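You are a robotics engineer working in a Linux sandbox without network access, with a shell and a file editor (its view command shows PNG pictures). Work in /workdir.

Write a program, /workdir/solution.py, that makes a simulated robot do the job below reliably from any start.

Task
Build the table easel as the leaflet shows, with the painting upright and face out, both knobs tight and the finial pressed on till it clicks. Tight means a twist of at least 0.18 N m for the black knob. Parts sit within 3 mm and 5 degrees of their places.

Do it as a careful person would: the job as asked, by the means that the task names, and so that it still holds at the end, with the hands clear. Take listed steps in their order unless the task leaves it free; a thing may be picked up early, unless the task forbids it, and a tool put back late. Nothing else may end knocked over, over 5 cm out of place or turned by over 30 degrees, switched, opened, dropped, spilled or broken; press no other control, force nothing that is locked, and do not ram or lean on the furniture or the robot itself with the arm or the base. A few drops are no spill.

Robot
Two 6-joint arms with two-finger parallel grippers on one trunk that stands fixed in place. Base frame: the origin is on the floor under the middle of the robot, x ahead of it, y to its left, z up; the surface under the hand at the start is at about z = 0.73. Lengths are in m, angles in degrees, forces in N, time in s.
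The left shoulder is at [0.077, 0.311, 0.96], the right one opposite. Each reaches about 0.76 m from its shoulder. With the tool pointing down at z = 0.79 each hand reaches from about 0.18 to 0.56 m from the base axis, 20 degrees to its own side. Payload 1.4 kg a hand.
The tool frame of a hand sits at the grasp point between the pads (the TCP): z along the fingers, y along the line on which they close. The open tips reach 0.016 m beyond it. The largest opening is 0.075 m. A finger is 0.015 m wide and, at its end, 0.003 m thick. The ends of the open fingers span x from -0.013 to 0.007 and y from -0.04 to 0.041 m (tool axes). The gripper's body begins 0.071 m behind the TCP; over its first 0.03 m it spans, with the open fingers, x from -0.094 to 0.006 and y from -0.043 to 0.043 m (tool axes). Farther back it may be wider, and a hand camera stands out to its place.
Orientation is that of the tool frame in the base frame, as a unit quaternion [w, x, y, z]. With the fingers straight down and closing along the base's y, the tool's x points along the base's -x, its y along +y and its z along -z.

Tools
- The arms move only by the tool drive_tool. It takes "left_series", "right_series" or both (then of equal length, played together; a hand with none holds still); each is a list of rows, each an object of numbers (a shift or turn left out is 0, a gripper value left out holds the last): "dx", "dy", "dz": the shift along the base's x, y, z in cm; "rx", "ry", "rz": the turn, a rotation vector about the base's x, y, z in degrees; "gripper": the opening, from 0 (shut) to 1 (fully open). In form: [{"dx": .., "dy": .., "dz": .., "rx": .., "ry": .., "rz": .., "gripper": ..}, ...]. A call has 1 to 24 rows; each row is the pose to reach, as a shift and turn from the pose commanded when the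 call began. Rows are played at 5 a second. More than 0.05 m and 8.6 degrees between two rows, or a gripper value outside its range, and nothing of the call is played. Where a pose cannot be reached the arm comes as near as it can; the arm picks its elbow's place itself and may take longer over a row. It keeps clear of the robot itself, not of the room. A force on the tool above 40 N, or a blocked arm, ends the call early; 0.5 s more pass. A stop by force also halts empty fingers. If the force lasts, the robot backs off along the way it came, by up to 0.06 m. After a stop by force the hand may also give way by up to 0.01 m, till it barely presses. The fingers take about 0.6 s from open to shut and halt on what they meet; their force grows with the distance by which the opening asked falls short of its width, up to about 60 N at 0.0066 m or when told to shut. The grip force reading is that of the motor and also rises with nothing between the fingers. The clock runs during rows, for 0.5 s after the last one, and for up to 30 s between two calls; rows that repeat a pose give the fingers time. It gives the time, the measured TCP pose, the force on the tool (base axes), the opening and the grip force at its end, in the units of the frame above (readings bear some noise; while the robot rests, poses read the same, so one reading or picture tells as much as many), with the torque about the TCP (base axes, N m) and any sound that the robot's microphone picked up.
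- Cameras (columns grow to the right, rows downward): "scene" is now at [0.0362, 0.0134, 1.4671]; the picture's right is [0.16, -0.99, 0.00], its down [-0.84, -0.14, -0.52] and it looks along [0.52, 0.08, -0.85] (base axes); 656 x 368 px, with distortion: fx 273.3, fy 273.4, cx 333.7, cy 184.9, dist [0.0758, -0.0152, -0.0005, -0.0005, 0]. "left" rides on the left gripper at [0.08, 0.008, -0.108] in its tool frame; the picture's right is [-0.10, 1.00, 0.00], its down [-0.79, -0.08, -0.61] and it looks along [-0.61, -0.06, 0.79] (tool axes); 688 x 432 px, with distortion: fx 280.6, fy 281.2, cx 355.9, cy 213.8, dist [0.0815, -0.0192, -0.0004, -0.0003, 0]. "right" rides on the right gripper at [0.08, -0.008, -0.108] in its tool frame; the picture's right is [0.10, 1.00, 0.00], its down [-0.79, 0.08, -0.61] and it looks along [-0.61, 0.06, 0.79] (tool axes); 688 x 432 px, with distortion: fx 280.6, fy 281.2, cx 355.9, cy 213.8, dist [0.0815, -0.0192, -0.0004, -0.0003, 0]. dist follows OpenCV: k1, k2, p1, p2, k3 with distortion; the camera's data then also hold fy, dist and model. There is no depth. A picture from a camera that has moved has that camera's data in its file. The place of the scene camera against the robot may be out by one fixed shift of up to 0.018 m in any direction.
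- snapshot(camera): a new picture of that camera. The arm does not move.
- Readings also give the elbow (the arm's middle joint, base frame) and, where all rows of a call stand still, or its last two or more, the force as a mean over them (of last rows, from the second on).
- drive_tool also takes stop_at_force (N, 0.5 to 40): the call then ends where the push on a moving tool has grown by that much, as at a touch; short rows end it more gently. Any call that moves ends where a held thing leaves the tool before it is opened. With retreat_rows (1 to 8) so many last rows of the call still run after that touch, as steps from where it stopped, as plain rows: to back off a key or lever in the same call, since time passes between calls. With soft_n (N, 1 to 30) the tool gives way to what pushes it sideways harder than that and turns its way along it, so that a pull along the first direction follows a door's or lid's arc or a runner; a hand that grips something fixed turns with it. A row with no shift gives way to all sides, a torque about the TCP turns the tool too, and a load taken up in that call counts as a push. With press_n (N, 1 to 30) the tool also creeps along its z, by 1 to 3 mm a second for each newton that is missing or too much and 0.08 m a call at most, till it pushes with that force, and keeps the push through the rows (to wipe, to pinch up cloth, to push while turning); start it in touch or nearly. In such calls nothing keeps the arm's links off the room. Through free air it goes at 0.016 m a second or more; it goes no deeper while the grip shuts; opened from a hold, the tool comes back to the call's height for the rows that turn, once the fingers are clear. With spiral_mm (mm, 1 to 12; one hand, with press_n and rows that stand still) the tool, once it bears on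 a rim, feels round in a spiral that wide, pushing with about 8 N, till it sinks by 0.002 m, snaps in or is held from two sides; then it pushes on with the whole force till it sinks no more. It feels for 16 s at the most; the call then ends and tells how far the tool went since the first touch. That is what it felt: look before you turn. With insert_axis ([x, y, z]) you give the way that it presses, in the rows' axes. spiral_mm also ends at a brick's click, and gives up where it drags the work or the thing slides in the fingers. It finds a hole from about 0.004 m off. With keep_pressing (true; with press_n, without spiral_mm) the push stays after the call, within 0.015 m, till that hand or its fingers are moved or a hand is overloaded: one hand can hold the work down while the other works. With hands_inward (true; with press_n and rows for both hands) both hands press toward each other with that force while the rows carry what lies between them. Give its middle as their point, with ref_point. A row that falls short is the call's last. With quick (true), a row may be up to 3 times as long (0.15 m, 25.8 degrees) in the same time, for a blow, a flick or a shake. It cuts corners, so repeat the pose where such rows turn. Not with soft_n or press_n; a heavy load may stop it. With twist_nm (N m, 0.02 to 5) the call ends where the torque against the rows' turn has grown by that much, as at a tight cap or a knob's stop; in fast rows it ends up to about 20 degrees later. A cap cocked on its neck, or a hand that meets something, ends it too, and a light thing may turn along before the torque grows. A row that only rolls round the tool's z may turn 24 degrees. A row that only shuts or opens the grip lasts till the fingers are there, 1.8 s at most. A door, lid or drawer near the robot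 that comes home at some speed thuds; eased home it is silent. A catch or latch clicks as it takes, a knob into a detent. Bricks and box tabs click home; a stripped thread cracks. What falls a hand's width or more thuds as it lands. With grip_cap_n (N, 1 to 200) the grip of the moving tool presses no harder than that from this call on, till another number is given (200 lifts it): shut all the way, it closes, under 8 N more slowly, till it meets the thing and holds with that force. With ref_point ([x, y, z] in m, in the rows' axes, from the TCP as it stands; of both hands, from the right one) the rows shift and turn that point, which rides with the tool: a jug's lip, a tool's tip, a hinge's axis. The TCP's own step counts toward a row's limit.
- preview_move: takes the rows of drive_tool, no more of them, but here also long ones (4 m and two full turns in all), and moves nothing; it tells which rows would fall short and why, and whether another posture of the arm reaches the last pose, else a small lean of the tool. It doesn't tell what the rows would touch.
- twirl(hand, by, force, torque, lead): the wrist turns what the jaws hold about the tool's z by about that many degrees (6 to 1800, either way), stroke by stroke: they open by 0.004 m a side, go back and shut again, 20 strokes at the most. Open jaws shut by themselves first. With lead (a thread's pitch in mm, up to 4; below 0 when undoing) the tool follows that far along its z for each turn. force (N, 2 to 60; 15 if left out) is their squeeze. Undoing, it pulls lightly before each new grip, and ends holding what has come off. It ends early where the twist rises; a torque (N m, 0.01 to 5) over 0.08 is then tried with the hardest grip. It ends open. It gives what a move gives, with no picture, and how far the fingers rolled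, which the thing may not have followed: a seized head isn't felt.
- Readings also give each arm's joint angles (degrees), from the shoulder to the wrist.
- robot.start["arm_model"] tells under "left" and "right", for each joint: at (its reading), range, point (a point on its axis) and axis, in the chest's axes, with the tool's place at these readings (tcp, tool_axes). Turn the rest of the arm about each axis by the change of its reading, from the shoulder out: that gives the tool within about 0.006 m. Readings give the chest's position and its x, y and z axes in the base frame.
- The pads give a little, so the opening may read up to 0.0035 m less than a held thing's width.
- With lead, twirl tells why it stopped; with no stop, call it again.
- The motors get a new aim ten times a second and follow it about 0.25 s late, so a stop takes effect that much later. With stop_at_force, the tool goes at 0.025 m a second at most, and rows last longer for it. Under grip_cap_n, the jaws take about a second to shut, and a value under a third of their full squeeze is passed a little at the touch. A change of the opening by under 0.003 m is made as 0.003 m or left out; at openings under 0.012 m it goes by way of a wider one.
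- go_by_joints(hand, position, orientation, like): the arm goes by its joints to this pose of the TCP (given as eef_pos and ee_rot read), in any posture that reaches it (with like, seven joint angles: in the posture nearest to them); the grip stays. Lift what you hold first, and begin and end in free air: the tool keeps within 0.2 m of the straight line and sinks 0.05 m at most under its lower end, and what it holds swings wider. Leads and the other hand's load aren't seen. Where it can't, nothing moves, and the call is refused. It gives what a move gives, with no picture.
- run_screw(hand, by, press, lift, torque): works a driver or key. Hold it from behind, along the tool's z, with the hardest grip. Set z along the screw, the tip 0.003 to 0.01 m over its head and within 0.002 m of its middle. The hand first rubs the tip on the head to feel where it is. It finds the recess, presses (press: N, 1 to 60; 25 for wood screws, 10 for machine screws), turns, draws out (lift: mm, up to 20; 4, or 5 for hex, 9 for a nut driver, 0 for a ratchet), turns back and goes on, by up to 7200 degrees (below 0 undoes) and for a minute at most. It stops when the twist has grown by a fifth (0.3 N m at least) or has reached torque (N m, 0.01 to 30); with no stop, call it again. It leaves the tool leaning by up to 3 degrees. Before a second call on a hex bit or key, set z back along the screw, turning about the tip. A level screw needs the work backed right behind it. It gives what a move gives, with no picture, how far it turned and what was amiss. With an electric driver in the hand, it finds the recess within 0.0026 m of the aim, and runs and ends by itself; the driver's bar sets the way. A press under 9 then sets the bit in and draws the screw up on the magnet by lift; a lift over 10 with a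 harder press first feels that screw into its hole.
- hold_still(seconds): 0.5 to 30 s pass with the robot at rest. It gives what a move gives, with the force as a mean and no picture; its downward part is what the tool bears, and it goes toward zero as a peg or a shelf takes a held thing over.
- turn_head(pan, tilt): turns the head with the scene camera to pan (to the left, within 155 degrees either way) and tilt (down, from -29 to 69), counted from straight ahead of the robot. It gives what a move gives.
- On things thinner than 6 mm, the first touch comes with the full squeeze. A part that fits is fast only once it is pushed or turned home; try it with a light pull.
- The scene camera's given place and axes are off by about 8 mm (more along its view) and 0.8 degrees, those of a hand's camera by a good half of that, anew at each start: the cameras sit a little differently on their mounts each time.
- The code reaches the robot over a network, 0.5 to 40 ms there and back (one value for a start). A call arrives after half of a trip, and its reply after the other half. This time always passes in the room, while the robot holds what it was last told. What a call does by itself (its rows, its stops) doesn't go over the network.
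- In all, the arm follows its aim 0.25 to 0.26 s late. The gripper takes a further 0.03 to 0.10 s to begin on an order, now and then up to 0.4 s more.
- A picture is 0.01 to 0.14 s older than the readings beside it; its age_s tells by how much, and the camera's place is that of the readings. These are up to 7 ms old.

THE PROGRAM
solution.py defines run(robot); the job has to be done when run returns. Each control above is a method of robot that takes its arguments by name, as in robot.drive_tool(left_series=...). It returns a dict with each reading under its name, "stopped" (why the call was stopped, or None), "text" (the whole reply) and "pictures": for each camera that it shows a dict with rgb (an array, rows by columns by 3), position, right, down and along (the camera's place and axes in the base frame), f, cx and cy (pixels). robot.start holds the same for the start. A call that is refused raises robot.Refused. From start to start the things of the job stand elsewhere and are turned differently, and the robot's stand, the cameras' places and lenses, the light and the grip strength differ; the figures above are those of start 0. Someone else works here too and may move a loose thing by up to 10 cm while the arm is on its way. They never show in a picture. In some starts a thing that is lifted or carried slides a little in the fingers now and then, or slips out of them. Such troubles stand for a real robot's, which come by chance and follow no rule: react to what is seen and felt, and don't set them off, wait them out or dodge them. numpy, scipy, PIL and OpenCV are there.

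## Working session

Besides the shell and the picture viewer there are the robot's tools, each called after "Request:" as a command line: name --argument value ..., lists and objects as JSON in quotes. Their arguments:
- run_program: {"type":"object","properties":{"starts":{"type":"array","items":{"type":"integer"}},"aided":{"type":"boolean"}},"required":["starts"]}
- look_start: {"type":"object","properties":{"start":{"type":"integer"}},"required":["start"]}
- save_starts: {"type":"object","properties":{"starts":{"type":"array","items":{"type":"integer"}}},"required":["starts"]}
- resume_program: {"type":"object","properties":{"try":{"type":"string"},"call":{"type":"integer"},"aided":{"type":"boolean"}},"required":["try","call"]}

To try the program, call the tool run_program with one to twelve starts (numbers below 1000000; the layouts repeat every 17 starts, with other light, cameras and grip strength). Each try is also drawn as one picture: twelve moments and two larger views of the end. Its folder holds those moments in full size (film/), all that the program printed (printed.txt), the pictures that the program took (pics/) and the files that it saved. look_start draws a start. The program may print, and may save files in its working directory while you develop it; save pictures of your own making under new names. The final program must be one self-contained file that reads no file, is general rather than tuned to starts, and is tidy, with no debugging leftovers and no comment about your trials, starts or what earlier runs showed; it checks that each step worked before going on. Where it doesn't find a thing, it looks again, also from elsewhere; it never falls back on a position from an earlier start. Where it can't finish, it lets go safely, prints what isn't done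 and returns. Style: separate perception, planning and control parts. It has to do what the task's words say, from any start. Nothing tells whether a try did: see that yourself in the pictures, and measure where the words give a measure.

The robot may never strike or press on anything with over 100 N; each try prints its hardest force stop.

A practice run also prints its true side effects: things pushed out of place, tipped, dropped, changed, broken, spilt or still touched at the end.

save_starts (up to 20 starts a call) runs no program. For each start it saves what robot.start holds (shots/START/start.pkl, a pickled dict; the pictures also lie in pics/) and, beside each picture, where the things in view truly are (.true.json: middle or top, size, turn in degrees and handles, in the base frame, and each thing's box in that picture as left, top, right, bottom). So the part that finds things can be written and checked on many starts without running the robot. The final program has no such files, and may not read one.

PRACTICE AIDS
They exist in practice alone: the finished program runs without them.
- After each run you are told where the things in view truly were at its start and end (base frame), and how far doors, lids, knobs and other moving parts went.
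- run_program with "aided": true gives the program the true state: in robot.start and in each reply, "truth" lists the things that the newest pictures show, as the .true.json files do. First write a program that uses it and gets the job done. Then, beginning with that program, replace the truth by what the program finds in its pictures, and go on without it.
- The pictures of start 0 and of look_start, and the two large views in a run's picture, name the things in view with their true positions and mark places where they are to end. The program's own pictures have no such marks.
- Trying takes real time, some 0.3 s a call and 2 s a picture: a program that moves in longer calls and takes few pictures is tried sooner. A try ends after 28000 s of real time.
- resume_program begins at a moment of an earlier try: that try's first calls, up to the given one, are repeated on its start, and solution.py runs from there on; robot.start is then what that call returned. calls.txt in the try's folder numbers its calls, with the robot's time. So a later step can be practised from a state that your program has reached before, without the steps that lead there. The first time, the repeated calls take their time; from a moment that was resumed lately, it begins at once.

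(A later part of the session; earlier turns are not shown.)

```bash
cd /workdir/dev/src && cat f1_world.py f2_view.py
```

```text
# ======================================================================
# Perception, part 3: the belief about arms, cameras and things (a Kalman filter)
# ======================================================================

def spread(shifts_mm, turns_deg):
    """A pose's covariance from standard deviations along and about its axes."""
    return np.diag(np.r_[np.broadcast_to(shifts_mm, 3) * MM, np.broadcast_to(turns_deg, 3) * DEG] ** 2)


def spread_at(T, reference, covariance):
    """A covariance that is given in the axes of `reference`, in those of T."""
    A = adjoint(inverse(T) @ reference)
    return A @ covariance @ A.T


def on_a_level(T, shift_mm, turn_deg, height_mm=0.0, tilt_deg=0.0):
    """The covariance of a pose that may be off mainly along the table."""
    return spread_at(T, pose(None, T[:3, 3]), spread((shift_mm, shift_mm, height_mm), (tilt_deg, tilt_deg, turn_deg)))


class Node:
    """Something with an uncertain pose, given in the axes of its parent (None: the room)."""

    surprises = spread(3, 0.3)

    def __init__(self, slot, parent, local):
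        self.slot, self.parent, self.local = slot, parent, local

    @property
    def pose(self):
        return self.local if self.parent is None else self.parent.pose @ self.local

    def slope(self, size):
        """Its step, in its own axes, per change of the filter's state: 6 x size."""
        G = np.zeros((6, size)) if self.parent is None else adjoint(inverse(self.local)) @ self.parent.slope(size)
        G[:, self.slot] += np.eye(6)
        return G

    def correct(self, change):
        self.local = self.local @ nudge(change[self.slot])


class Thing(Node):
    def __init__(self, slot, kind):
        super().__init__(slot, None, None)
        self.kind, self.shape = kind, kind.shape
        self.place, self.width = None, 0.0

    @property
    def known(self):
        return self.local is not None

    @property
    def holder(self):
        return self.parent if isinstance(self.parent, Hand) else None

    @property
    def root(self):
        return self.parent.root if isinstance(self.parent, Thing) else self

    @property
    def middle(self):
        return apply(self.pose, self.shape.middle)

    @property
    def surprises(self):
        """The covariance of a slip in the fingers, or of a nudge."""
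        if self.holder:
            return spread_at(self.pose, self.holder.pose, spread((4, 0.3, 4), (1.5, 7, 1.5)))
        if self.place and self.place.hosts:
            return spread(1.5, 0.8)
        if self.kind.lies_flat:
            return on_a_level(self.pose, 4, 1.5)
        return on_a_level(self.pose, 4, min(25, 0.25 / self.shape.radius), 1, 2)


class Hand:
    """Where a hand truly is: each joint is off its reading by a sum of five uncertain terms."""

    # Rows: fixed offset, bend per N m, play on gravity's side, play on the side it came from, the rest.
    USUAL = DEG * np.array([[0, 0, 0, 1.0, 0, 0], [0, 0.04, 0.04, 0.35, 0.35, 0.2], [0, 0, 0, 0.15, 0.1, 0.05],
                            [-0.12, -0.06, -0.02, -0.02, -0.07, -0.1], [0, 0, 0, 0, 0, 0]])
    DOUBT = DEG * np.array([[0.7, 0.8, 0.8, 2.0, 2.0, 2.2], [0, 0.04, 0.06, 0.2, 0.3, 0.3], [0, 0, 0, 0.1, 0.1, 0.1],
                            [0.05, 0.05, 0.05, 0.05, 0.05, 0.05], [0.07, 0.06, 0.07, 0.08, 0.09, 0.09]])

    surprises = np.diag((DOUBT * np.array([[0.3], [0.3], [0.3], [0.0], [3.0]])).ravel() ** 2)

    def __init__(self, slot, name):
        self.slot, self.name = slot, name
        self.local = self.USUAL.copy()
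        self.q, self.came_from, self.opening, self.load = None, np.zeros(6), FULL_OPENING, 0.0
        self.camera, self.lens, self._cache = None, None, (None,)

    def terms(self, q, came_from=0.0):
        torques = gravity_torques(self.name, q, self.load)
        ones = np.ones_like(torques)
        return np.stack([ones, torques, np.tanh(torques / 0.04), came_from * ones, ones], -2)

    def true_joints(self, q, came_from=0.0):
        return q + np.sum(self.terms(q, came_from) * self.local, -2)

    def joints_to_reach(self, T, came_from=0.0):
        """The joint readings at which the tool truly is at T."""
        true = joints_for(self.name, T)
        near = true - self.local[0]
        return near + true - self.true_joints(near, came_from)

    def _now(self):
        key = (self.q.tobytes(), self.came_from.tobytes(), self.local.tobytes(), self.load)
        if key != self._cache[0]:
            terms = self.terms(self.q, self.came_from)
            true = self.q + np.sum(terms * self.local, 0)
            self._cache = key, link_frames(self.name, true), (jacobian(self.name, true)[:, None] * terms).reshape(6, -1)
        return self._cache

    @property
    def frames(self):
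        return self._now()[1]

    @property
    def pose(self):
        return self.frames[6]

    def slope(self, size):
        G = np.zeros((6, size))
        G[:, self.slot] = self._now()[2]
        return G

    def correct(self, change):
        self.local = self.local + change[self.slot].reshape(5, 6)


class World:
    """All nodes, with one covariance over their errors."""

    def __init__(self):
        self.cov, self.nodes = np.zeros((0, 0)), []
        self.room = [(TRUNK, np.eye(4))]
        self.hands = {name: self._add(Hand, np.diag(Hand.DOUBT.ravel() ** 2), name) for name in HANDS}
        for name, hand in self.hands.items():
            hand.camera = self._add(Node, spread((3, 3, 5.5), 0.35), hand, CAMERA_MOUNT[name])
        self.head, self.lens = (self._add(Node, np.zeros((6, 6)), None, np.eye(4)) for _ in range(2))
        self.things = [self._add(Thing, np.zeros((6, 6)), kind)
                       for name, kind in KINDS.items() for _ in range(HOW_MANY[name])]

    def _add(self, node_type, covariance, *arguments):
        size = len(self.cov)
        self.cov = block_diag(self.cov, covariance)
        self.nodes.append(node_type(slice(size, len(self.cov)), *arguments))
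        return self.nodes[-1]

    def all(self, name):
        return [thing for thing in self.things if thing.kind.name == name]

    def one(self, name):
        return self.all(name)[0]

    def other(self, hand):
        return self.hands[OTHER[hand.name]]

    def at(self, step):
        return next((thing for thing in self.things if thing.place is step), None)

    def held_by(self, hand):
        return next((thing for thing in self.things if thing.parent is hand), None)

    def values(self):
        return [node.local for node in self.nodes]

    def restore(self, values):
        for node, local in zip(self.nodes, values):
            node.local = local

    def correct(self, change):
        for node in self.nodes:
            if node.local is not None:
                node.correct(change)

    def put(self, node, T, covariance, parent=None, tied_to=None):
        """Sets a node's pose anew. With `tied_to`, it also shares that node's present error."""
        node.parent, node.local = parent, T if parent is None else inverse(parent.pose) @ T
        G = np.zeros((6, len(self.cov)))
        if tied_to is not None:
            G = self.slope(tied_to, None, T) - (0 if parent is None else self.slope(parent, None, T))
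        shared = G @ self.cov
        self.cov[node.slot, :], self.cov[:, node.slot] = shared, shared.T
        self.cov[node.slot, node.slot] = shared @ G.T + covariance

    def relabel(self, thing, motion):
        """Describes a thing by one of its look-alike poses."""
        thing.local, A = thing.local @ motion, adjoint(inverse(motion))
        self.cov[thing.slot, :] = A @ self.cov[thing.slot, :]
        self.cov[:, thing.slot] = self.cov[:, thing.slot] @ A.T

    def forget(self, thing):
        self.put(thing, None, np.zeros((6, 6)))

    def loosen(self, node, covariance):
        self.cov[node.slot, node.slot] += covariance

    def slope(self, node, seen_from, T=None):
        """The step of a node against another (or the room), in the axes of T, per change of the state."""
        back = inverse(node.pose if T is None else T)
        G = adjoint(back @ node.pose) @ node.slope(len(self.cov))
        return G if seen_from is None else G - adjoint(back @ seen_from.pose) @ seen_from.slope(len(self.cov))

    def doubt(self, node, seen_from, T=None):
        G = self.slope(node, seen_from, T)
        return G @ self.cov @ G.T

    def assume(self, node, T, covariance, axes):
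        """Takes in that a node is at T along and about some of T's axes."""
        G, miss = self.slope(node, None, T)[axes], -step_between(T, node.pose)[axes]
        gain = self.cov @ G.T @ np.linalg.inv(G @ self.cov @ G.T + covariance[np.ix_(axes, axes)])
        self.correct(gain @ miss)
        self.cov = self.cov - gain @ G @ self.cov

    def arm_moved(self, hand, q, came_from):
        """Takes in new joint readings; what was known of the last term fades with the way gone."""
        if hand.q is not None:
            way = np.abs(q - hand.q)
            kept = np.exp(-0.15 * np.minimum(way / DEG, 1) - np.linalg.norm(way) / (40 * DEG))
            rest = np.arange(hand.slot.stop - 6, hand.slot.stop)
            hand.local = np.r_[hand.local[:4], hand.local[4:] * kept]
            self.cov[rest, :] *= kept[:, None]
            self.cov[:, rest] *= kept
            self.cov[rest, rest] += (1 - kept ** 2) * Hand.DOUBT[4] ** 2
        hand.q, hand.came_from = q, came_from


# ======================================================================
# Perception, part 4: matching the belief to a picture
# ======================================================================

@dataclass(eq=False)
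class Fit:
    """A match of some nodes to a picture, not yet taken into the covariance."""
    values: list
    change: np.ndarray
    slope: np.ndarray
    information: np.ndarray
    surprise: float
    edge_share: dict
    colour_share: dict
    amount: dict

    def holds(self, node, strict=False):
        amount, merit = (9, 0.6) if strict else (5, 0.52)
        return self.amount[node] >= amount and self.merit(node) > merit and self.colour_share[node] > 0.35

    def merit(self, node):
        return 0.65 * self.edge_share[node] + 0.35 * self.colour_share[node]

    @property
    def worth(self):
        return sum(math.sqrt(amount) * (self.merit(node) - 0.3) for node, amount in self.amount.items()) - 0.02 * self.surprise


class View:
    """A picture together with the camera that took it."""

    def __init__(self, world, picture, camera):
        self.world, self.picture, self.camera = world, picture, camera
        self.random = np.random.default_rng(0)
        self.aim()

    def aim(self, shake=spread(0.1, 0.02)):
        self.world.put(self.world.lens, self.camera.pose, shake, self.camera)

    @property
    def pose(self):
        return self.world.lens.pose

    def scene(self):
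        """The nodes, and their (shape, pose in the camera's axes) pairs."""
        back = inverse(self.pose)
        items = [(thing, thing.shape, thing.pose) for thing in self.world.things if thing.known]
        for hand in self.world.hands.values():
            items += [(hand, shape, T) for shape, T in arm_shapes(hand.frames, hand.opening)
                      if shape is not CAMERA_SHAPE or hand.camera is not self.camera]
        return [node for node, _, _ in items], [(shape, back @ T) for _, shape, T in items]

    def render(self, nodes, spacing=4.0):
        """The visible edge and skin samples of the nodes, with `owner` counting in `nodes`."""
        owners, placed = self.scene()
        wanted = [i for i, node in enumerate(owners) if node in nodes and placed[i][0].trust.any()]
        wanted = [i for i in wanted if isinstance(owners[i], Thing) or placed[i][0] in FINGER_SHAPES.values()]
        edges = visible_edges(self.picture, placed, wanted, self.pose[2, :3], spacing)
        skin = visible_skin(self.picture, placed, wanted, edges)
        to_node = np.array([inverse(node.pose) @ self.pose for node in nodes])
        for samples in (edges, skin):
            samples.owner = np.array([nodes.index(owners[i]) for i in samples.owner], int)
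            samples.local = transform_each(to_node[samples.owner], samples.point)
        return edges, skin

    def follow(self, samples, nodes):
        """Moves the samples' pixels to the present belief; gives their change per step of their node (n x 2 x 6)."""
        back = inverse(self.pose)
        T = np.array([back @ node.pose for node in nodes])[samples.owner]
        samples.point = transform_each(T, samples.local)
        samples.pixel = self.picture.project(samples.point)
        by_shift = self.picture.pixel_slopes(samples.point) @ T[:, :3, :3]
        return np.concatenate([by_shift, np.cross(samples.local[:, None], by_shift)], 2)

    def slopes(self, nodes):
        return np.array([self.world.slope(node, self.world.lens) for node in nodes])

    @staticmethod
    def edge_weights(edges):
        """Many samples on one edge tell little more than a few."""
        _, which, count = np.unique(edges.line, return_inverse=True, return_counts=True)
        return edges.trust / np.sqrt(1 + count[which] / 5)

    def edge_noise(self, edges):
        """The variance of a found edge, in pixels, from the picture and from the model."""
        return 0.3 ** 2 + (0.3 * MM * self.picture.focal[0] / edges.point[:, 2]) ** 2

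    def promise(self, nodes):
        """The covariance that a good match of the nodes would leave."""
        edges, _ = self.render(nodes)
        if len(edges) < 5:
            return self.world.cov
        rows = np.einsum("ni,nij->nj", edges.normal, self.follow(edges, nodes))
        weight = (edges.owner == np.arange(len(nodes))[:, None]) * 0.6 * self.edge_weights(edges) ** 2 / self.edge_noise(edges)
        information = block_diag(*((rows.T * weight[:, None]) @ rows))
        return self.narrowed(self.slopes(nodes).reshape(len(information), -1), information)

    def narrowed(self, slope, information):
        shared = self.world.cov @ slope.T
        gain = np.linalg.solve(np.eye(len(slope)) + information @ slope @ shared, information)
        covariance = self.world.cov - shared @ gain @ shared.T
        return (covariance + covariance.T) / 2

    def guesses(self, nodes, edges, skin, count=3):
        """Changes of the state, within its doubt, that bring the nodes onto their likeness in the picture."""
        weight = np.r_[self.edge_weights(edges), np.zeros(len(skin))]
        for k in range(len(nodes)):
            mine = np.flatnonzero(skin.owner == k)
            weight[len(edges) + mine] = 0.6 * weight[:len(edges)][edges.owner == k].sum() / max(len(mine), 8)
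        layer = np.r_[direction_of(edges.normal), DIRECTIONS + skin.colour]
        samples = Samples(**{key: np.concatenate([getattr(edges, key), getattr(skin, key)]) for key in ("local", "owner")})
        use = self.random.permutation(len(samples))[:320]
        samples, layer, weight = samples.pick(use), layer[use], (weight[use] / weight[use].sum()).astype(np.float32)
        variances, axes = np.linalg.eigh(self.world.cov)
        root = axes * np.sqrt(np.maximum(variances, 0))
        moves = self.follow(samples, nodes) @ (self.slopes(nodes) @ root)[samples.owner]
        _, sizes, modes = np.linalg.svd((moves * np.sqrt(weight)[:, None, None]).reshape(-1, len(root)), full_matrices=False)
        sizes = sizes[:max(1, min(7, np.sum(sizes > 0.6)))]
        if sizes[0] < 0.8:
            return [np.zeros(len(root))]
        modes = modes[:len(sizes)].T
        moves = (moves @ modes).reshape(-1, len(sizes)).T.astype(np.float32)
        slacks = [s for s in (8, 4, 2, 1) if s == 1 or np.prod(np.maximum(2.5 * sizes / s, 1)) > 25]
        best, width = np.zeros((1, len(sizes))), np.full(len(sizes), 1.3)
        for slack in [slacks[0]] + slacks + [1, 0]:
            tries = np.r_[best, best[self.random.integers(len(best), size=1500)] + width * self.random.normal(size=(1500, len(sizes)))]
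            pixels = samples.pixel.astype(np.float32) + (tries.astype(np.float32) @ moves).reshape(len(tries), -1, 2)
            score = self.picture.score(pixels, layer, weight, slack) - 0.003 * np.sum(tries ** 2, 1)
            best = tries[distinct(tries * sizes, score, max(slack, 1) * 0.8, 14 if slack > 1 else 6)]
            width = np.minimum(max(slack, 1) * 0.6 / sizes, 0.8)
        apart = distinct(best * sizes, -np.arange(len(best)), 2.5, count)
        return list(best[apart] @ (root @ modes).T)

    def settle(self, nodes, change, scales):
        """Starts from a change of the state and draws the nodes' edges onto those of the picture."""
        world, before = self.world, self.world.values()
        world.correct(change)
        edges, skin = self.render(nodes)
        weight = self.edge_weights(edges) ** 2
        member = (edges.owner == np.arange(len(nodes))[:, None]).astype(float)
        for scale in scales:
            rows = np.einsum("ni,nij->nj", edges.normal, self.follow(edges, nodes))
            miss, quality = nearest_edges(self.picture, edges, scale)
            w = member * weight * quality / self.edge_noise(edges) / (1 + (miss / (0.7 * scale)) ** 2) ** 2 / max(1, scale / 1.5) ** 2
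            information = block_diag(*((rows.T * w[:, None]) @ rows))
            slope = self.slopes(nodes).reshape(6 * len(nodes), -1)
            shared = world.cov @ slope.T
            pull = np.linalg.solve(np.eye(len(slope)) + information @ slope @ shared,
                                   ((w * miss) @ rows).ravel() + information @ slope @ change)
            world.correct(shared @ pull - change)
            change = shared @ pull
        self.follow(edges, nodes)
        self.follow(skin, nodes)
        miss, quality = nearest_edges(self.picture, edges, 1.0)
        weight = member * self.edge_weights(edges)
        close = quality * np.exp(-0.5 * miss ** 2 / (0.8 ** 2 + (0.4 * MM * self.picture.focal[0] / edges.point[:, 2]) ** 2))
        coloured = self.picture.colour_agreement(skin)
        fit = Fit(world.values(), change, slope, information, float(pull @ slope @ change),
                  dict(zip(nodes, weight @ close / (weight.sum(1) + 1e-9))),
                  {node: (coloured[skin.owner == k].sum() + 0.6) / (np.sum(skin.owner == k) + 1) for k, node in enumerate(nodes)},
                  dict(zip(nodes, weight.sum(1))))
        world.restore(before)
        return fit

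    def best_fit(self, nodes):
        edges, skin = self.render(nodes)
        if len(edges) < 5:
            return None
        scales = (3, 2, 1.5, 1) if len(nodes) > 1 else (2, 1.5, 1, 1)
        return max((self.settle(nodes, guess, scales) for guess in self.guesses(nodes, edges, skin)), key=lambda fit: fit.worth)

    def accept(self, fit):
        self.world.restore(fit.values)
        self.world.cov = self.narrowed(fit.slope, fit.information)

    def own_blur(self, thing):
        """By how many pixels the thing's own doubt, apart from the camera's, may move it."""
        own = np.sqrt(np.diag(self.world.cov[thing.slot, thing.slot]))
        distance = np.linalg.norm(thing.middle - self.pose[:3, 3])
        return (own[:3].max() + own[3:].max() * thing.shape.radius / 2) * self.picture.focal[0] / distance

    def block_own_hand(self):
        """Keeps the camera's own fingers from passing for anything else."""
        owners, placed = self.scene()
        own = [pair for node, pair in zip(owners, placed) if node is self.camera.parent]
        self.picture.block(own[:3])

    def match_fingers(self):
        fit = self.best_fit([self.camera.parent])
        if fit and fit.edge_share[self.camera.parent] > 0.5:
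            self.accept(fit)

    def amounts(self, things):
        """How much of each thing is in view."""
        edges = self.render(things)[0] if things else None
        return dict(zip(things, np.bincount(edges.owner, self.edge_weights(edges), len(things)))) if things else {}

    def match(self, things, strict=False):
        """Updates the belief from these things. Tells, for each one that is in view, whether it is as believed."""
        amount = self.amounts(things)
        things = sorted((thing for thing in things if amount[thing] >= 5), key=amount.get, reverse=True)
        found = dict.fromkeys(things, False)
        fit = self.best_fit(things) if len(things) > 1 else None
        sure = [thing for thing in things if fit and fit.holds(thing, strict)]
        sure = [thing for thing in sure if self.own_blur(thing) < 2.5] or sure[:1]
        if sure:
            self.accept(fit if sure == things else self.settle(sure, fit.change, (1.5, 1)))
            found.update(dict.fromkeys(sure, True))
        for thing in things:
            if not found[thing]:
                fit = self.best_fit([thing])
                found[thing] = bool(fit and fit.holds(thing, strict))
                if found[thing]:
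                    self.accept(fit)
                elif not fit or fit.amount[thing] < 5:
                    del found[thing]
        return found

    def match_loosely(self, things, loose):
        """Matches things once more, with more doubt about some nodes. That doubt only stays if it helps."""
        covariance = self.world.cov.copy()
        for node in loose:
            self.world.loosen(node, node.surprises)
        found = self.match(things, strict=True)
        if not any(found.values()):
            self.world.cov = covariance
        return {thing: True for thing in found if found[thing]}

    def check(self, things):
        """Like match, but allows for a thing that was nudged and for a camera that is not quite where it is believed."""
        self.block_own_hand()
        found = self.match([thing for thing in things if thing.known])
        amount = self.amounts([thing for thing in found if thing.holder is not self.camera.parent])
        missed = sorted((thing for thing in amount if not found[thing]), key=amount.get, reverse=True)
        if 2 * sum(amount[thing] for thing in missed) > sum(amount.values()):
            found.update(self.match_loosely(missed, [self.camera.parent or self.camera, missed[0].root]))
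        for thing in sorted(found, key=lambda thing: -thing.shape.radius):
            if not found[thing]:
                found.update(self.match([thing]))
            if not found[thing]:
                found.update(self.match_loosely([thing], [thing]))
        return found


def distinct(points, score, gap, count):
    """The indices of the best points that lie at least `gap` apart."""
    order, chosen = np.argsort(-score)[:60 * count], []
    while len(order) and len(chosen) < count:
        chosen.append(order[0])
        order = order[np.linalg.norm(points[order] - points[order[0]], axis=1) > gap]
    return chosen
```

```bash
cd /workdir/dev/src && cat h_space.py i_motion.py j_routes.py
```

```text
# ======================================================================
# Planning, part 1: obstacles and grasps
# ======================================================================

class Space:
    """The obstacles of one moment, from (shape, pose) pairs."""

    def __init__(self, placed):
        self.solids = []
        for shape, T in placed:
            for solid in shape.solids:
                corners, normals = apply(T, solid.corners), solid.planes[:, :3] @ T[:3, :3].T
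                self.solids.append((corners.min(0), corners.max(0), normals.T.astype(np.float32),
                                    (solid.planes[:, 3] - normals @ T[:3, 3]).astype(np.float32)))

    def clearance(self, balls, enough=0.03, table=True):
        """For each set of balls (... x m x 4), about how far it is from any obstacle, up to `enough`."""
        flat = balls.reshape(-1, 4).astype(np.float32)
        x, y, z, r = np.ascontiguousarray(flat.T)
        gap = np.minimum(z - r - TABLE_Z, enough) if table else np.full(len(r), enough)
        reach = r + enough
        lows, highs = (x - reach, y - reach, z - reach), (x + reach, y + reach, z + reach)
        least, most = np.array([a.min(initial=9) for a in lows]), np.array([a.max(initial=-9) for a in highs])
        for low, high, normals, offsets in self.solids:
            if np.any(least > high) or np.any(most < low):
                continue
            near = np.flatnonzero((lows[2] < high[2]) & (lows[1] < high[1]) & (highs[1] > low[1]))
            near = near[(lows[0][near] < high[0]) & (highs[0][near] > low[0]) & (highs[2][near] > low[2])]
            gap[near] = np.minimum(gap[near], (flat[near, :3] @ normals + offsets).max(1, initial=-9) - r[near])
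        return gap.reshape(balls.shape[:-1]).min(-1)


@dataclass(eq=False)
class Grasps:
    """Parallel arrays: the tool's pose in the part's axes, the width gripped, and a cost."""
    tool: np.ndarray
    width: np.ndarray
    cost: np.ndarray

    def __len__(self):
        return len(self.cost)

    def pick(self, which):
        return Grasps(self.tool[which], self.width[which], self.cost[which])

    def costing(self, cost):
        """Those with a finite cost, cheapest first."""
        return Grasps(self.tool, self.width, cost).pick(np.argsort(cost)[:np.isfinite(cost).sum()])

    @property
    def traits(self):
        return np.c_[self.tool[:, :3, 3] / 0.03, self.tool[:, :3, 2] / 0.35, self.tool[:, :3, 1] / 0.5]

    def variety(self, count):
        """Some of the cheapest ones, no two of them much alike."""
        return self.pick(np.array(distinct(self.traits, -self.cost, 1.0, count), int))

    def moved(self, motions):
        """Each of them after each of the motions."""
        tools = (motions[None] @ self.tool[:, None]).reshape(-1, 4, 4)
        return Grasps(tools, np.repeat(self.width, len(motions)), np.repeat(self.cost, len(motions)))


# Where on the pad a grip's middle may lie (x and z in mm), and at what cost.
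PAD_SPOTS = ((-5, 2, 0.0), (-3, 7, 0.25), (-1, 10.5, 0.7), (0, 13, 1.1), (3, 12.8, 1.3))


@functools.cache
def grasps_of(kind):
    """All the ways in which a hand can hold that kind of part."""
    tools, widths, costs = [], [], []
    own = Space([(kind.shape, np.eye(4))])
    for middle, axis, width, cost in kind.grips:
        start = frame(axis, X if abs(axis[2]) > 0.9 else Z, np.multiply(middle, MM))
        for flip, (x, z, pad_cost) in itertools.product((1,) if kind.is_round and axis[2] == 0 else (1, -1), PAD_SPOTS):
            around = np.array([start @ turn_z(a) @ turn_x(flip * 90 * DEG) @ turn_y(90 * DEG) @ at_mm(-x, 0, -z)
                               for a in np.arange(0, 360, 7.5) * DEG])
            balls = place_balls(around, hand_balls((width + 8) * MM))
            fits = own.clearance(balls, table=False) > 2 * MM
            tools += list(around[fits])
            widths += [width * MM] * fits.sum()
            costs += [cost + pad_cost] * fits.sum()
    return Grasps(np.array(tools), np.array(widths), np.array(costs))


# ======================================================================
# Planning, part 2: paths, and places from which to look
# ======================================================================

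PARKED = np.array([-30, 0, 92, 78, 90, -20]) * DEG
RAISED = np.array([0, -20, 85, 55, 90, 0]) * DEG
JOINT_REACH = np.array([0.45, 0.5, 0.4, 0.28, 0.22, 0.13])
LEEWAY = 18 * MM


class Setback(Exception):
    """Something did not go as planned; the message tells what."""


class Missing(Setback):
    def __init__(self, thing, what="is not where it was"):
        super().__init__(f"the {thing.kind.name} {what}")
        self.thing = thing


def join_trees(ends, targets, advance):
    """Grows a tree of ways from each end toward the targets, till they meet; gives the whole way."""
    trees = [[[end]] for end in ends]

    def grow(tree, target):
        way = tree[np.linalg.norm(([way[-1] for way in tree] - target) * JOINT_REACH, axis=1).argmin()]
        tree.append(way + [advance(way[-1], target)])
        return tree[-1]

    for k, target in enumerate([ends[1], *targets]):
        first = grow(trees[k % 2], target)
        second = grow(trees[1 - k % 2], first[-1])
        if second[-1] is first[-1]:
            return (first + second[-2::-1])[::1 - 2 * (k % 2)]
    return None


def straightened(way, is_free):
    """Leaves out corners of a way, and draws the others in."""
    way = list(way)
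    for share in (0.5, 0.25, 0.25, 0.0):
        k = 1
        while k < len(way) - 1:
            if is_free(way[k - 1], way[k + 1]):
                del way[k]
                continue
            for pull in ((way[k - 1] + way[k + 1]) / 2, way[k - 1], way[k + 1]) if share else ():
                corner = way[k] + share * (pull - way[k])
                if is_free(way[k - 1], corner) and is_free(corner, way[k + 1]):
                    way[k] = corner
            k += 1
    return np.array(way)


class MotionPlanner:
    def __init__(self, world):
        self.world = world
        self.random = np.random.default_rng(0)

    def space(self, without=None, arm=None, more=()):
        """The room and all things at rest, maybe without one of them and with one arm and its load."""
        things = [thing for thing in self.world.things if thing.known and thing is not without and thing.holder in (None, arm)]
        placed = self.world.room + [(thing.shape, thing.pose) for thing in things] + list(more)
        return Space(placed + (arm_shapes(arm.frames, arm.opening) if arm else []))

    def body(self, hand):
        """The balls of a hand and of what it holds."""
        held = self.world.held_by(hand)
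        return np.concatenate([hand_balls(hand.opening)] + ([place_balls(held.local, held.kind.balls)] if held else []))

    def clearance(self, hand, q, space, table=True):
        return space.clearance(arm_balls(link_frames(hand.name, hand.true_joints(q)), self.body(hand)), table=table)

    def detours(self, hand, start, goal, count):
        """Postures to go by: the two ends lifted and drawn back, and others between and around them."""
        normal = self.random.normal
        tools = tool_at(hand.name, np.array([start, goal]))[self.random.integers(2, size=count)]
        back = np.abs(normal(size=(count, 1))) * 0.06 * tools[:, :3, 2]
        aside = np.c_[normal(size=(count, 2)) * 0.04, np.abs(normal(size=count)) * 0.2]
        tools[:, :3, 3] += aside * self.random.random((count, 1)) - back
        between = start + self.random.random((count, 1)) * (goal - start)
        between += self.random.random((count, 1)) * (RAISED - between) * (0, 1, 1, 0.5, 0.5, 0) + normal(size=(count, 6)) * 18 * DEG
        postures = np.r_[joints_for(hand.name, tools), between]
        return self.random.permutation(postures[joint_room(postures) > 3 * DEG])

    def path(self, hand, goal):
        """Postures between which the arm can go straight to the goal, clear of everything, or None."""
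        if not np.all(np.isfinite(goal)):
            raise Setback(f"the {hand.name} arm cannot reach that far")
        space = self.space(arm=self.world.other(hand))
        ends = np.array([hand.q, goal])
        at_ends = self.clearance(hand, ends, space)

        def advance(a, b, leeway):
            """The farthest posture on the straight way from a to b that the arm gets to."""
            postures = np.linspace(a, b, 2 + int(np.abs(a - b) @ JOINT_REACH / 0.012))
            away = np.linalg.norm((postures[:, None] - ends) * JOINT_REACH, axis=2)
            needed = np.minimum((at_ends - 1.5 * MM + 5 * leeway * away).min(1), leeway)
            for k in range(0, len(postures), 14):
                blocked = self.clearance(hand, postures[k:k + 14], space) <= needed[k:k + 14]
                if blocked.any():
                    return postures[max(k + blocked.argmax() - 3, 0)]
            return b

        for count, leeway in ((40, 1.5 * LEEWAY), (150, LEEWAY), (200, 0.7 * LEEWAY), (300, 0.45 * LEEWAY)):
            way = join_trees(ends, self.detours(hand, *ends, count), functools.partial(advance, leeway=leeway))
            if way is not None:
                return straightened(way, lambda a, b: advance(a, b, leeway) is b)[1:]
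        return None

    def outlooks(self, hand, focus, space, distances, count):
        """Free postures, unlike each other, in which the hand's camera has the focus in plain sight."""
        tries = 6000
        toward = unit(self.random.normal(size=(tries, 3)))
        toward[:, 2] = np.abs(toward[:, 2])
        distance = self.random.uniform(*distances, (tries, 1))
        aside = np.c_[self.random.uniform(-0.5, 0.5, tries), self.random.uniform(-0.5, -0.1, tries), np.ones(tries)]
        cameras = frame(-toward, self.random.normal(size=(tries, 3)), focus + toward * distance) @ inverse(frame(aside, X))
        postures = joints_for(hand.name, cameras @ inverse(hand.camera.local)) - hand.local[0]
        good = np.flatnonzero(joint_room(postures) > 5 * DEG)[:900]
        sight = focus + toward[good, None] * np.linspace(0.045, distance[good, 0], 10, axis=1)[..., None]
        good = good[space.clearance(np.concatenate([sight, np.zeros(sight.shape[:2] + (1,))], 2)) > 3 * MM]
        good = good[self.clearance(hand, postures[good], space) > 1.4 * LEEWAY] if len(good) else good
        effort = distance[good, 0] + 0.05 * np.linalg.norm((postures[good] - hand.q) * JOINT_REACH, axis=1)
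        return postures[good[distinct(toward[good], -effort, 0.3, count)]]

    def best_outlook(self, hand, nodes, focus, doubt, space, distances=(0.13, 0.27)):
        """The posture whose picture of the nodes would leave the least doubt(covariance), and that doubt."""
        now, best = hand.q, (None, math.inf)
        for posture in [now] + list(self.outlooks(hand, focus, space, distances, 14)):
            hand.q = posture
            view = View(self.world, hand.lens, hand.camera)
            view.aim(spread(0.7, 0.15))
            left = doubt(view.promise(nodes)) * (1 + 0.3 * np.linalg.norm((posture - now) * JOINT_REACH))
            best = min(best, (posture, left), key=lambda pair: pair[1])
        hand.q = now
        return best
# ======================================================================
# Planning, part 3: which hand takes a part how, and whether it has to change hands
# ======================================================================

BACK_OFF = 40 * MM
STAND_OFF = 22 * MM
TAKING_SLACK = 12 * MM
LEAVING_SLACK = 7 * MM
DEAD_END = 12.0


@dataclass(eq=False)
class Berth:
    """Where a part is taken or put: its pose (or several), the shift that brings it clear, and extra costs."""
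    pose: np.ndarray
    clear: np.ndarray
    slack: float
    weigh: object = None
    grasps: dict = None

    @property
    def stations(self):
        """The tool's way: (motion in the room, motion in its own axes, slack of the fingers). The first three are its ends."""
        count = math.ceil(np.linalg.norm(self.clear) / 0.03)
        return ([(np.eye(4), shift(z=-back), self.slack) for back in (0, BACK_OFF)]
                + [(shift(*self.clear * k / count), np.eye(4), 0.0) for k in range(count, 0, -1)])


@dataclass(eq=False)
class Route:
    """The grasp to begin with, and the part's next pose: its goal, a meeting with the other hand, or the table."""
    cost: float
    hand: Hand
    grasp: Grasps
    then: str
    pose: np.ndarray
    next_grasp: Grasps = None


def resting(T, kind):
    return Berth(T, Z * (0.045 if kind.name == "painting" else 0.03), TAKING_SLACK)


def stroke_lengths(cost):
    """For each spin of a round part, how many further ones, clockwise, are workable too."""
    workable, length = np.isfinite(cost), np.zeros(cost.shape, int)
    for k in range(1, 14):
        workable = workable & np.isfinite(np.roll(cost, k, axis=-2))
        length += workable
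    return length


def goal_of(step, easel):
    """The berth at which a step's part is let go."""
    out = easel[:3, :3] @ step.out

    def weigh(tools, cost):
        slant = 1 + tools[..., :3, 2] @ out
        if step.kind.name == "knob":
            length = stroke_lengths(cost)
            return np.where(length >= 4, cost + 10 / np.maximum(length, 1) + 2 * slant, np.inf)
        return cost + 3 * slant if step.kind.name == "finial" else cost

    return Berth(easel @ step.lifted(0), out * (step.travel + STAND_OFF), LEAVING_SLACK, weigh)


def room_cost(room):
    return 0.9 * np.exp(-room / (12 * DEG))


def gap_cost(gap):
    return 1.2 * np.exp(-gap / (2.5 * MM))


def cheapest(routes):
    return min((route for route in routes if route), key=lambda route: route.cost, default=None)


class RoutePlanner(MotionPlanner):
    def rate(self, hand, kind, grasps, berth, space, lenient=False):
        """The cost of working at the berth, for each of its poses, each look-alike pose and each grasp."""
        tools = berth.pose[..., None, None, :, :] @ kind.alike()[:, None] @ grasps.tool
        flat, width = tools.reshape(-1, 4, 4), np.broadcast_to(grasps.width, tools.shape[:-2]).ravel()
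        stations = berth.stations
        room, gap = np.full((2, len(flat)), np.inf)
        live = np.arange(len(flat))
        for before, after, _ in stations[:3]:
            postures = joints_for(hand.name, before @ flat[live] @ after) - hand.local[0]
            room[live] = np.minimum(room[live], joint_room(postures))
            live = live[room[live] > (0.5 if lenient else 4) * DEG]
        for every, (before, after, slack) in itertools.product((7, 1), stations):
            for across in np.unique(width[live]):
                some = live[width[live] == across]
                frames = link_frames(hand.name, joints_for(hand.name, before @ flat[some] @ after))
                balls = hand_balls(min(across + slack, FULL_OPENING))[::-every]
                gap[some] = np.minimum(gap[some], space.clearance(arm_balls(frames, balls), 0.012))
            live = live[gap[live] > (-1.5 if lenient else 1.0) * MM]
        cost = np.full(len(flat), np.inf)
        cost[live] = room_cost(room[live]) + gap_cost(gap[live])
        cost = cost.reshape(tools.shape[:-2])
        return berth.weigh(tools, cost) if berth.weigh else cost

    def takers(self, thing, space):
        """For each hand, the grasps by which it can take the part where it lies, or the one it has."""
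        if thing.holder:
            grasp = Grasps(inverse(thing.local)[None], np.array([thing.width]), np.zeros(1))
            return {hand: grasp.pick(slice(int(hand is thing.holder))) for hand in self.world.hands.values()}
        grasps, alike, found = grasps_of(thing.kind), thing.kind.alike(), {}
        for hand in self.world.hands.values():
            cost = self.rate(hand, thing.kind, grasps, resting(thing.pose, thing.kind), space)
            found[hand] = Grasps(alike[cost.argmin(0)] @ grasps.tool, grasps.width, None).costing(grasps.cost + cost.min(0))
        return found

    def finishers(self, kind, goal, space):
        """For each hand, the grasps by which it can put the part at the goal."""
        if goal.grasps is None:
            grasps = grasps_of(kind)
            goal.grasps = {hand: grasps.costing(grasps.cost + self.rate(hand, kind, grasps, goal, space).min(0))
                           for hand in self.world.hands.values()}
        return goal.grasps

    def direct(self, hand, kind, grasps, goal, space, lenient):
        if not len(grasps):
            return None
        cost = self.rate(hand, kind, grasps, goal, space, lenient) + grasps.cost
        like, best = np.unravel_index(cost.argmin(), cost.shape)
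        if np.isfinite(cost.min()):
            return Route(cost.min(), hand, grasps.pick([best]), "goal", goal.pose @ kind.alike()[like])

    @functools.cache
    def meeting_postures(self, hand):
        """Postures that put a hand where the other one can come, too."""
        postures = self.random.uniform(JOINT_LOW, JOINT_HIGH, (400000, 6))
        postures = postures[(joint_room(postures) > 14 * DEG) & (np.abs(postures[:, 0] - 25 * DEG) < 65 * DEG)]
        x, y, z = tool_at(hand.name, postures)[:, :3, 3].T
        return postures[(np.abs(x - 0.4) < 0.16) & (np.abs(y) < 0.25) & (np.abs(z - 1.0) < 0.17)][:2500]

    def by_other_hand(self, giver, kind, gives, takes, space):
        """The best way to pass the part from one hand to the other."""
        taker, drawn_back = self.world.other(giver), shift(z=-BACK_OFF)
        if not len(gives) or not len(takes):
            return None
        postures = self.meeting_postures(giver)
        postures = postures[space.clearance(arm_balls(link_frames(giver.name, postures), hand_balls(0.05)[::-3]), 0.05) > 2.5 * LEEWAY]
        tools = tool_at(giver.name, postures)
        own_room = np.minimum(joint_room(postures), joint_room(joints_for(giver.name, tools @ drawn_back)))
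        gives, takes = gives.variety(24), takes.variety(60).moved(kind.alike(30 * DEG))
        options = []
        for a, (give, width, cost) in enumerate(zip(gives.tool, gives.width, gives.cost)):
            hand = Space(hand_shapes(give, width + LEAVING_SLACK))
            gap = np.array([hand.clearance(place_balls(takes.tool, hand_balls(across + TAKING_SLACK)), 0.02, table=False)
                            for across in (takes.width.min(), takes.width.max())]).min(0)
            fitting = takes.costing(np.where(gap > 4 * MM, takes.cost + np.exp(-gap / (8 * MM)), np.inf)).variety(10)
            for b, take in enumerate(fitting.tool):
                second = tools @ inverse(give) @ take
                room = np.minimum(own_room, joint_room(joints_for(taker.name, second)))
                live = np.flatnonzero(room > 7 * DEG)
                room = np.minimum(room[live], joint_room(joints_for(taker.name, second[live] @ drawn_back)))
                live, room = live[room > 7 * DEG], room[room > 7 * DEG]
                total = cost + fitting.cost[b] + room_cost(room) + 2 * (tools[live, 2, 3] - 0.85)
                options += [(total[k], a, fitting.pick([b]), live[k]) for k in np.argsort(total)[:4]]
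        for cost, a, take, k in sorted(options, key=lambda option: option[0])[:120]:
            part = tools[k] @ inverse(gives.tool[a])
            frames = link_frames(taker.name, joints_for(taker.name, part @ take.tool @ np.array([np.eye(4), drawn_back])))
            first = Space(arm_shapes(link_frames(giver.name, postures[k]), gives.width[a])[2:])
            balls = arm_balls(frames, hand_balls(FULL_OPENING))
            if (min(space.clearance(balls, 0.05).min(), space.clearance(place_balls(part, kind.balls), 0.05)) > 2 * LEEWAY
                    and first.clearance(arm_balls(frames, BODY_BALLS)).min() > 12 * MM):
                return Route(cost + 2.0, giver, gives.pick([a]), "other hand", part, take)

    def there_and_back(self, hand, kind, gives, finishes, space):
        """A way to pass the part to the other hand, so that this one can take it anew."""
        between, routes = grasps_of(kind).variety(40), []
        for k in range(len(between) if len(gives) and len(finishes) else 0):
            back = self.by_other_hand(self.world.other(hand), kind, between.pick([k]), finishes, space)
            there = back and self.by_other_hand(hand, kind, gives, between.pick([k]), space)
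            if there:
                there.cost += back.cost
                routes.append(there)
        return cheapest(routes)

    def free_spots(self, kind, space, count):
        """Poses in which the part could lie on the bare table."""
        spots = np.array([shift(x, y, TABLE_Z) @ turn_z(yaw) @ kind.rests[int(rest * kind.steady)] for x, y, yaw, rest in
                          self.random.uniform((0.22, -0.45, 0, 0), (0.52, 0.45, 2 * math.pi, 1), (12 * count, 4))])
        return spots[space.clearance(place_balls(spots, kind.balls), table=False) > 0.02][:count]

    def by_table(self, kind, takers, finishers, space):
        """The best way to put the part down so that it can be taken anew, if possible by one of the finishers."""
        spots = self.free_spots(kind, space, 30 if kind.is_round else 150)
        if not len(spots):
            return None
        berth, onward, routes = resting(spots, kind), np.full(len(spots), DEAD_END), []
        for hand, grasps in finishers.items():
            if len(grasps):
                grasps = grasps.variety(20)
                onward = np.minimum(onward, (self.rate(hand, kind, grasps, berth, space) + grasps.cost).min((1, 2)))
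        for hand, grasps in takers.items():
            if len(grasps):
                grasps = grasps.variety(20)
                cost = self.rate(hand, kind, grasps, berth, space) + grasps.cost + onward[:, None, None]
                spot, like, best = np.unravel_index(cost.argmin(), cost.shape)
                if np.isfinite(cost.min()):
                    routes.append(Route(cost.min() + 1.5, hand, grasps.pick([best]), "table", spots[spot] @ kind.alike()[like]))
        return cheapest(routes)

    def route(self, thing, goal):
        """The best way to get the part from where it is to the goal, or None."""
        kind, space = thing.kind, self.space(without=thing)
        takers = self.takers(thing, space)
        best = cheapest(self.direct(hand, kind, grasps, goal, space, thing.holder is not None) for hand, grasps in takers.items())
        if best is None or (best.cost > 4.5 and not thing.holder):
            finishers = self.finishers(kind, goal, space)
            best = cheapest([best, self.by_table(kind, takers, finishers, space)] + [
                self.by_other_hand(hand, kind, grasps, finishers[self.world.other(hand)], space)
                for hand, grasps in takers.items() if kind.passable])
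            if kind.passable and (best is None or best.cost > DEAD_END):
                best = cheapest([best] + [self.there_and_back(hand, kind, grasps, finishers[hand], space)
                                          for hand, grasps in takers.items()])
        return best

    def easiest(self, things, goal):
        """That one of some like parts which is the easiest to get to the goal, and its route."""
        routes = {thing: self.route(thing, goal) for thing in things}
        best = cheapest(routes.values())
        if best is None:
            raise Setback(f"no hand can reach the {things[0].kind.name}")
        return next(thing for thing in things if routes[thing] is best), best
```

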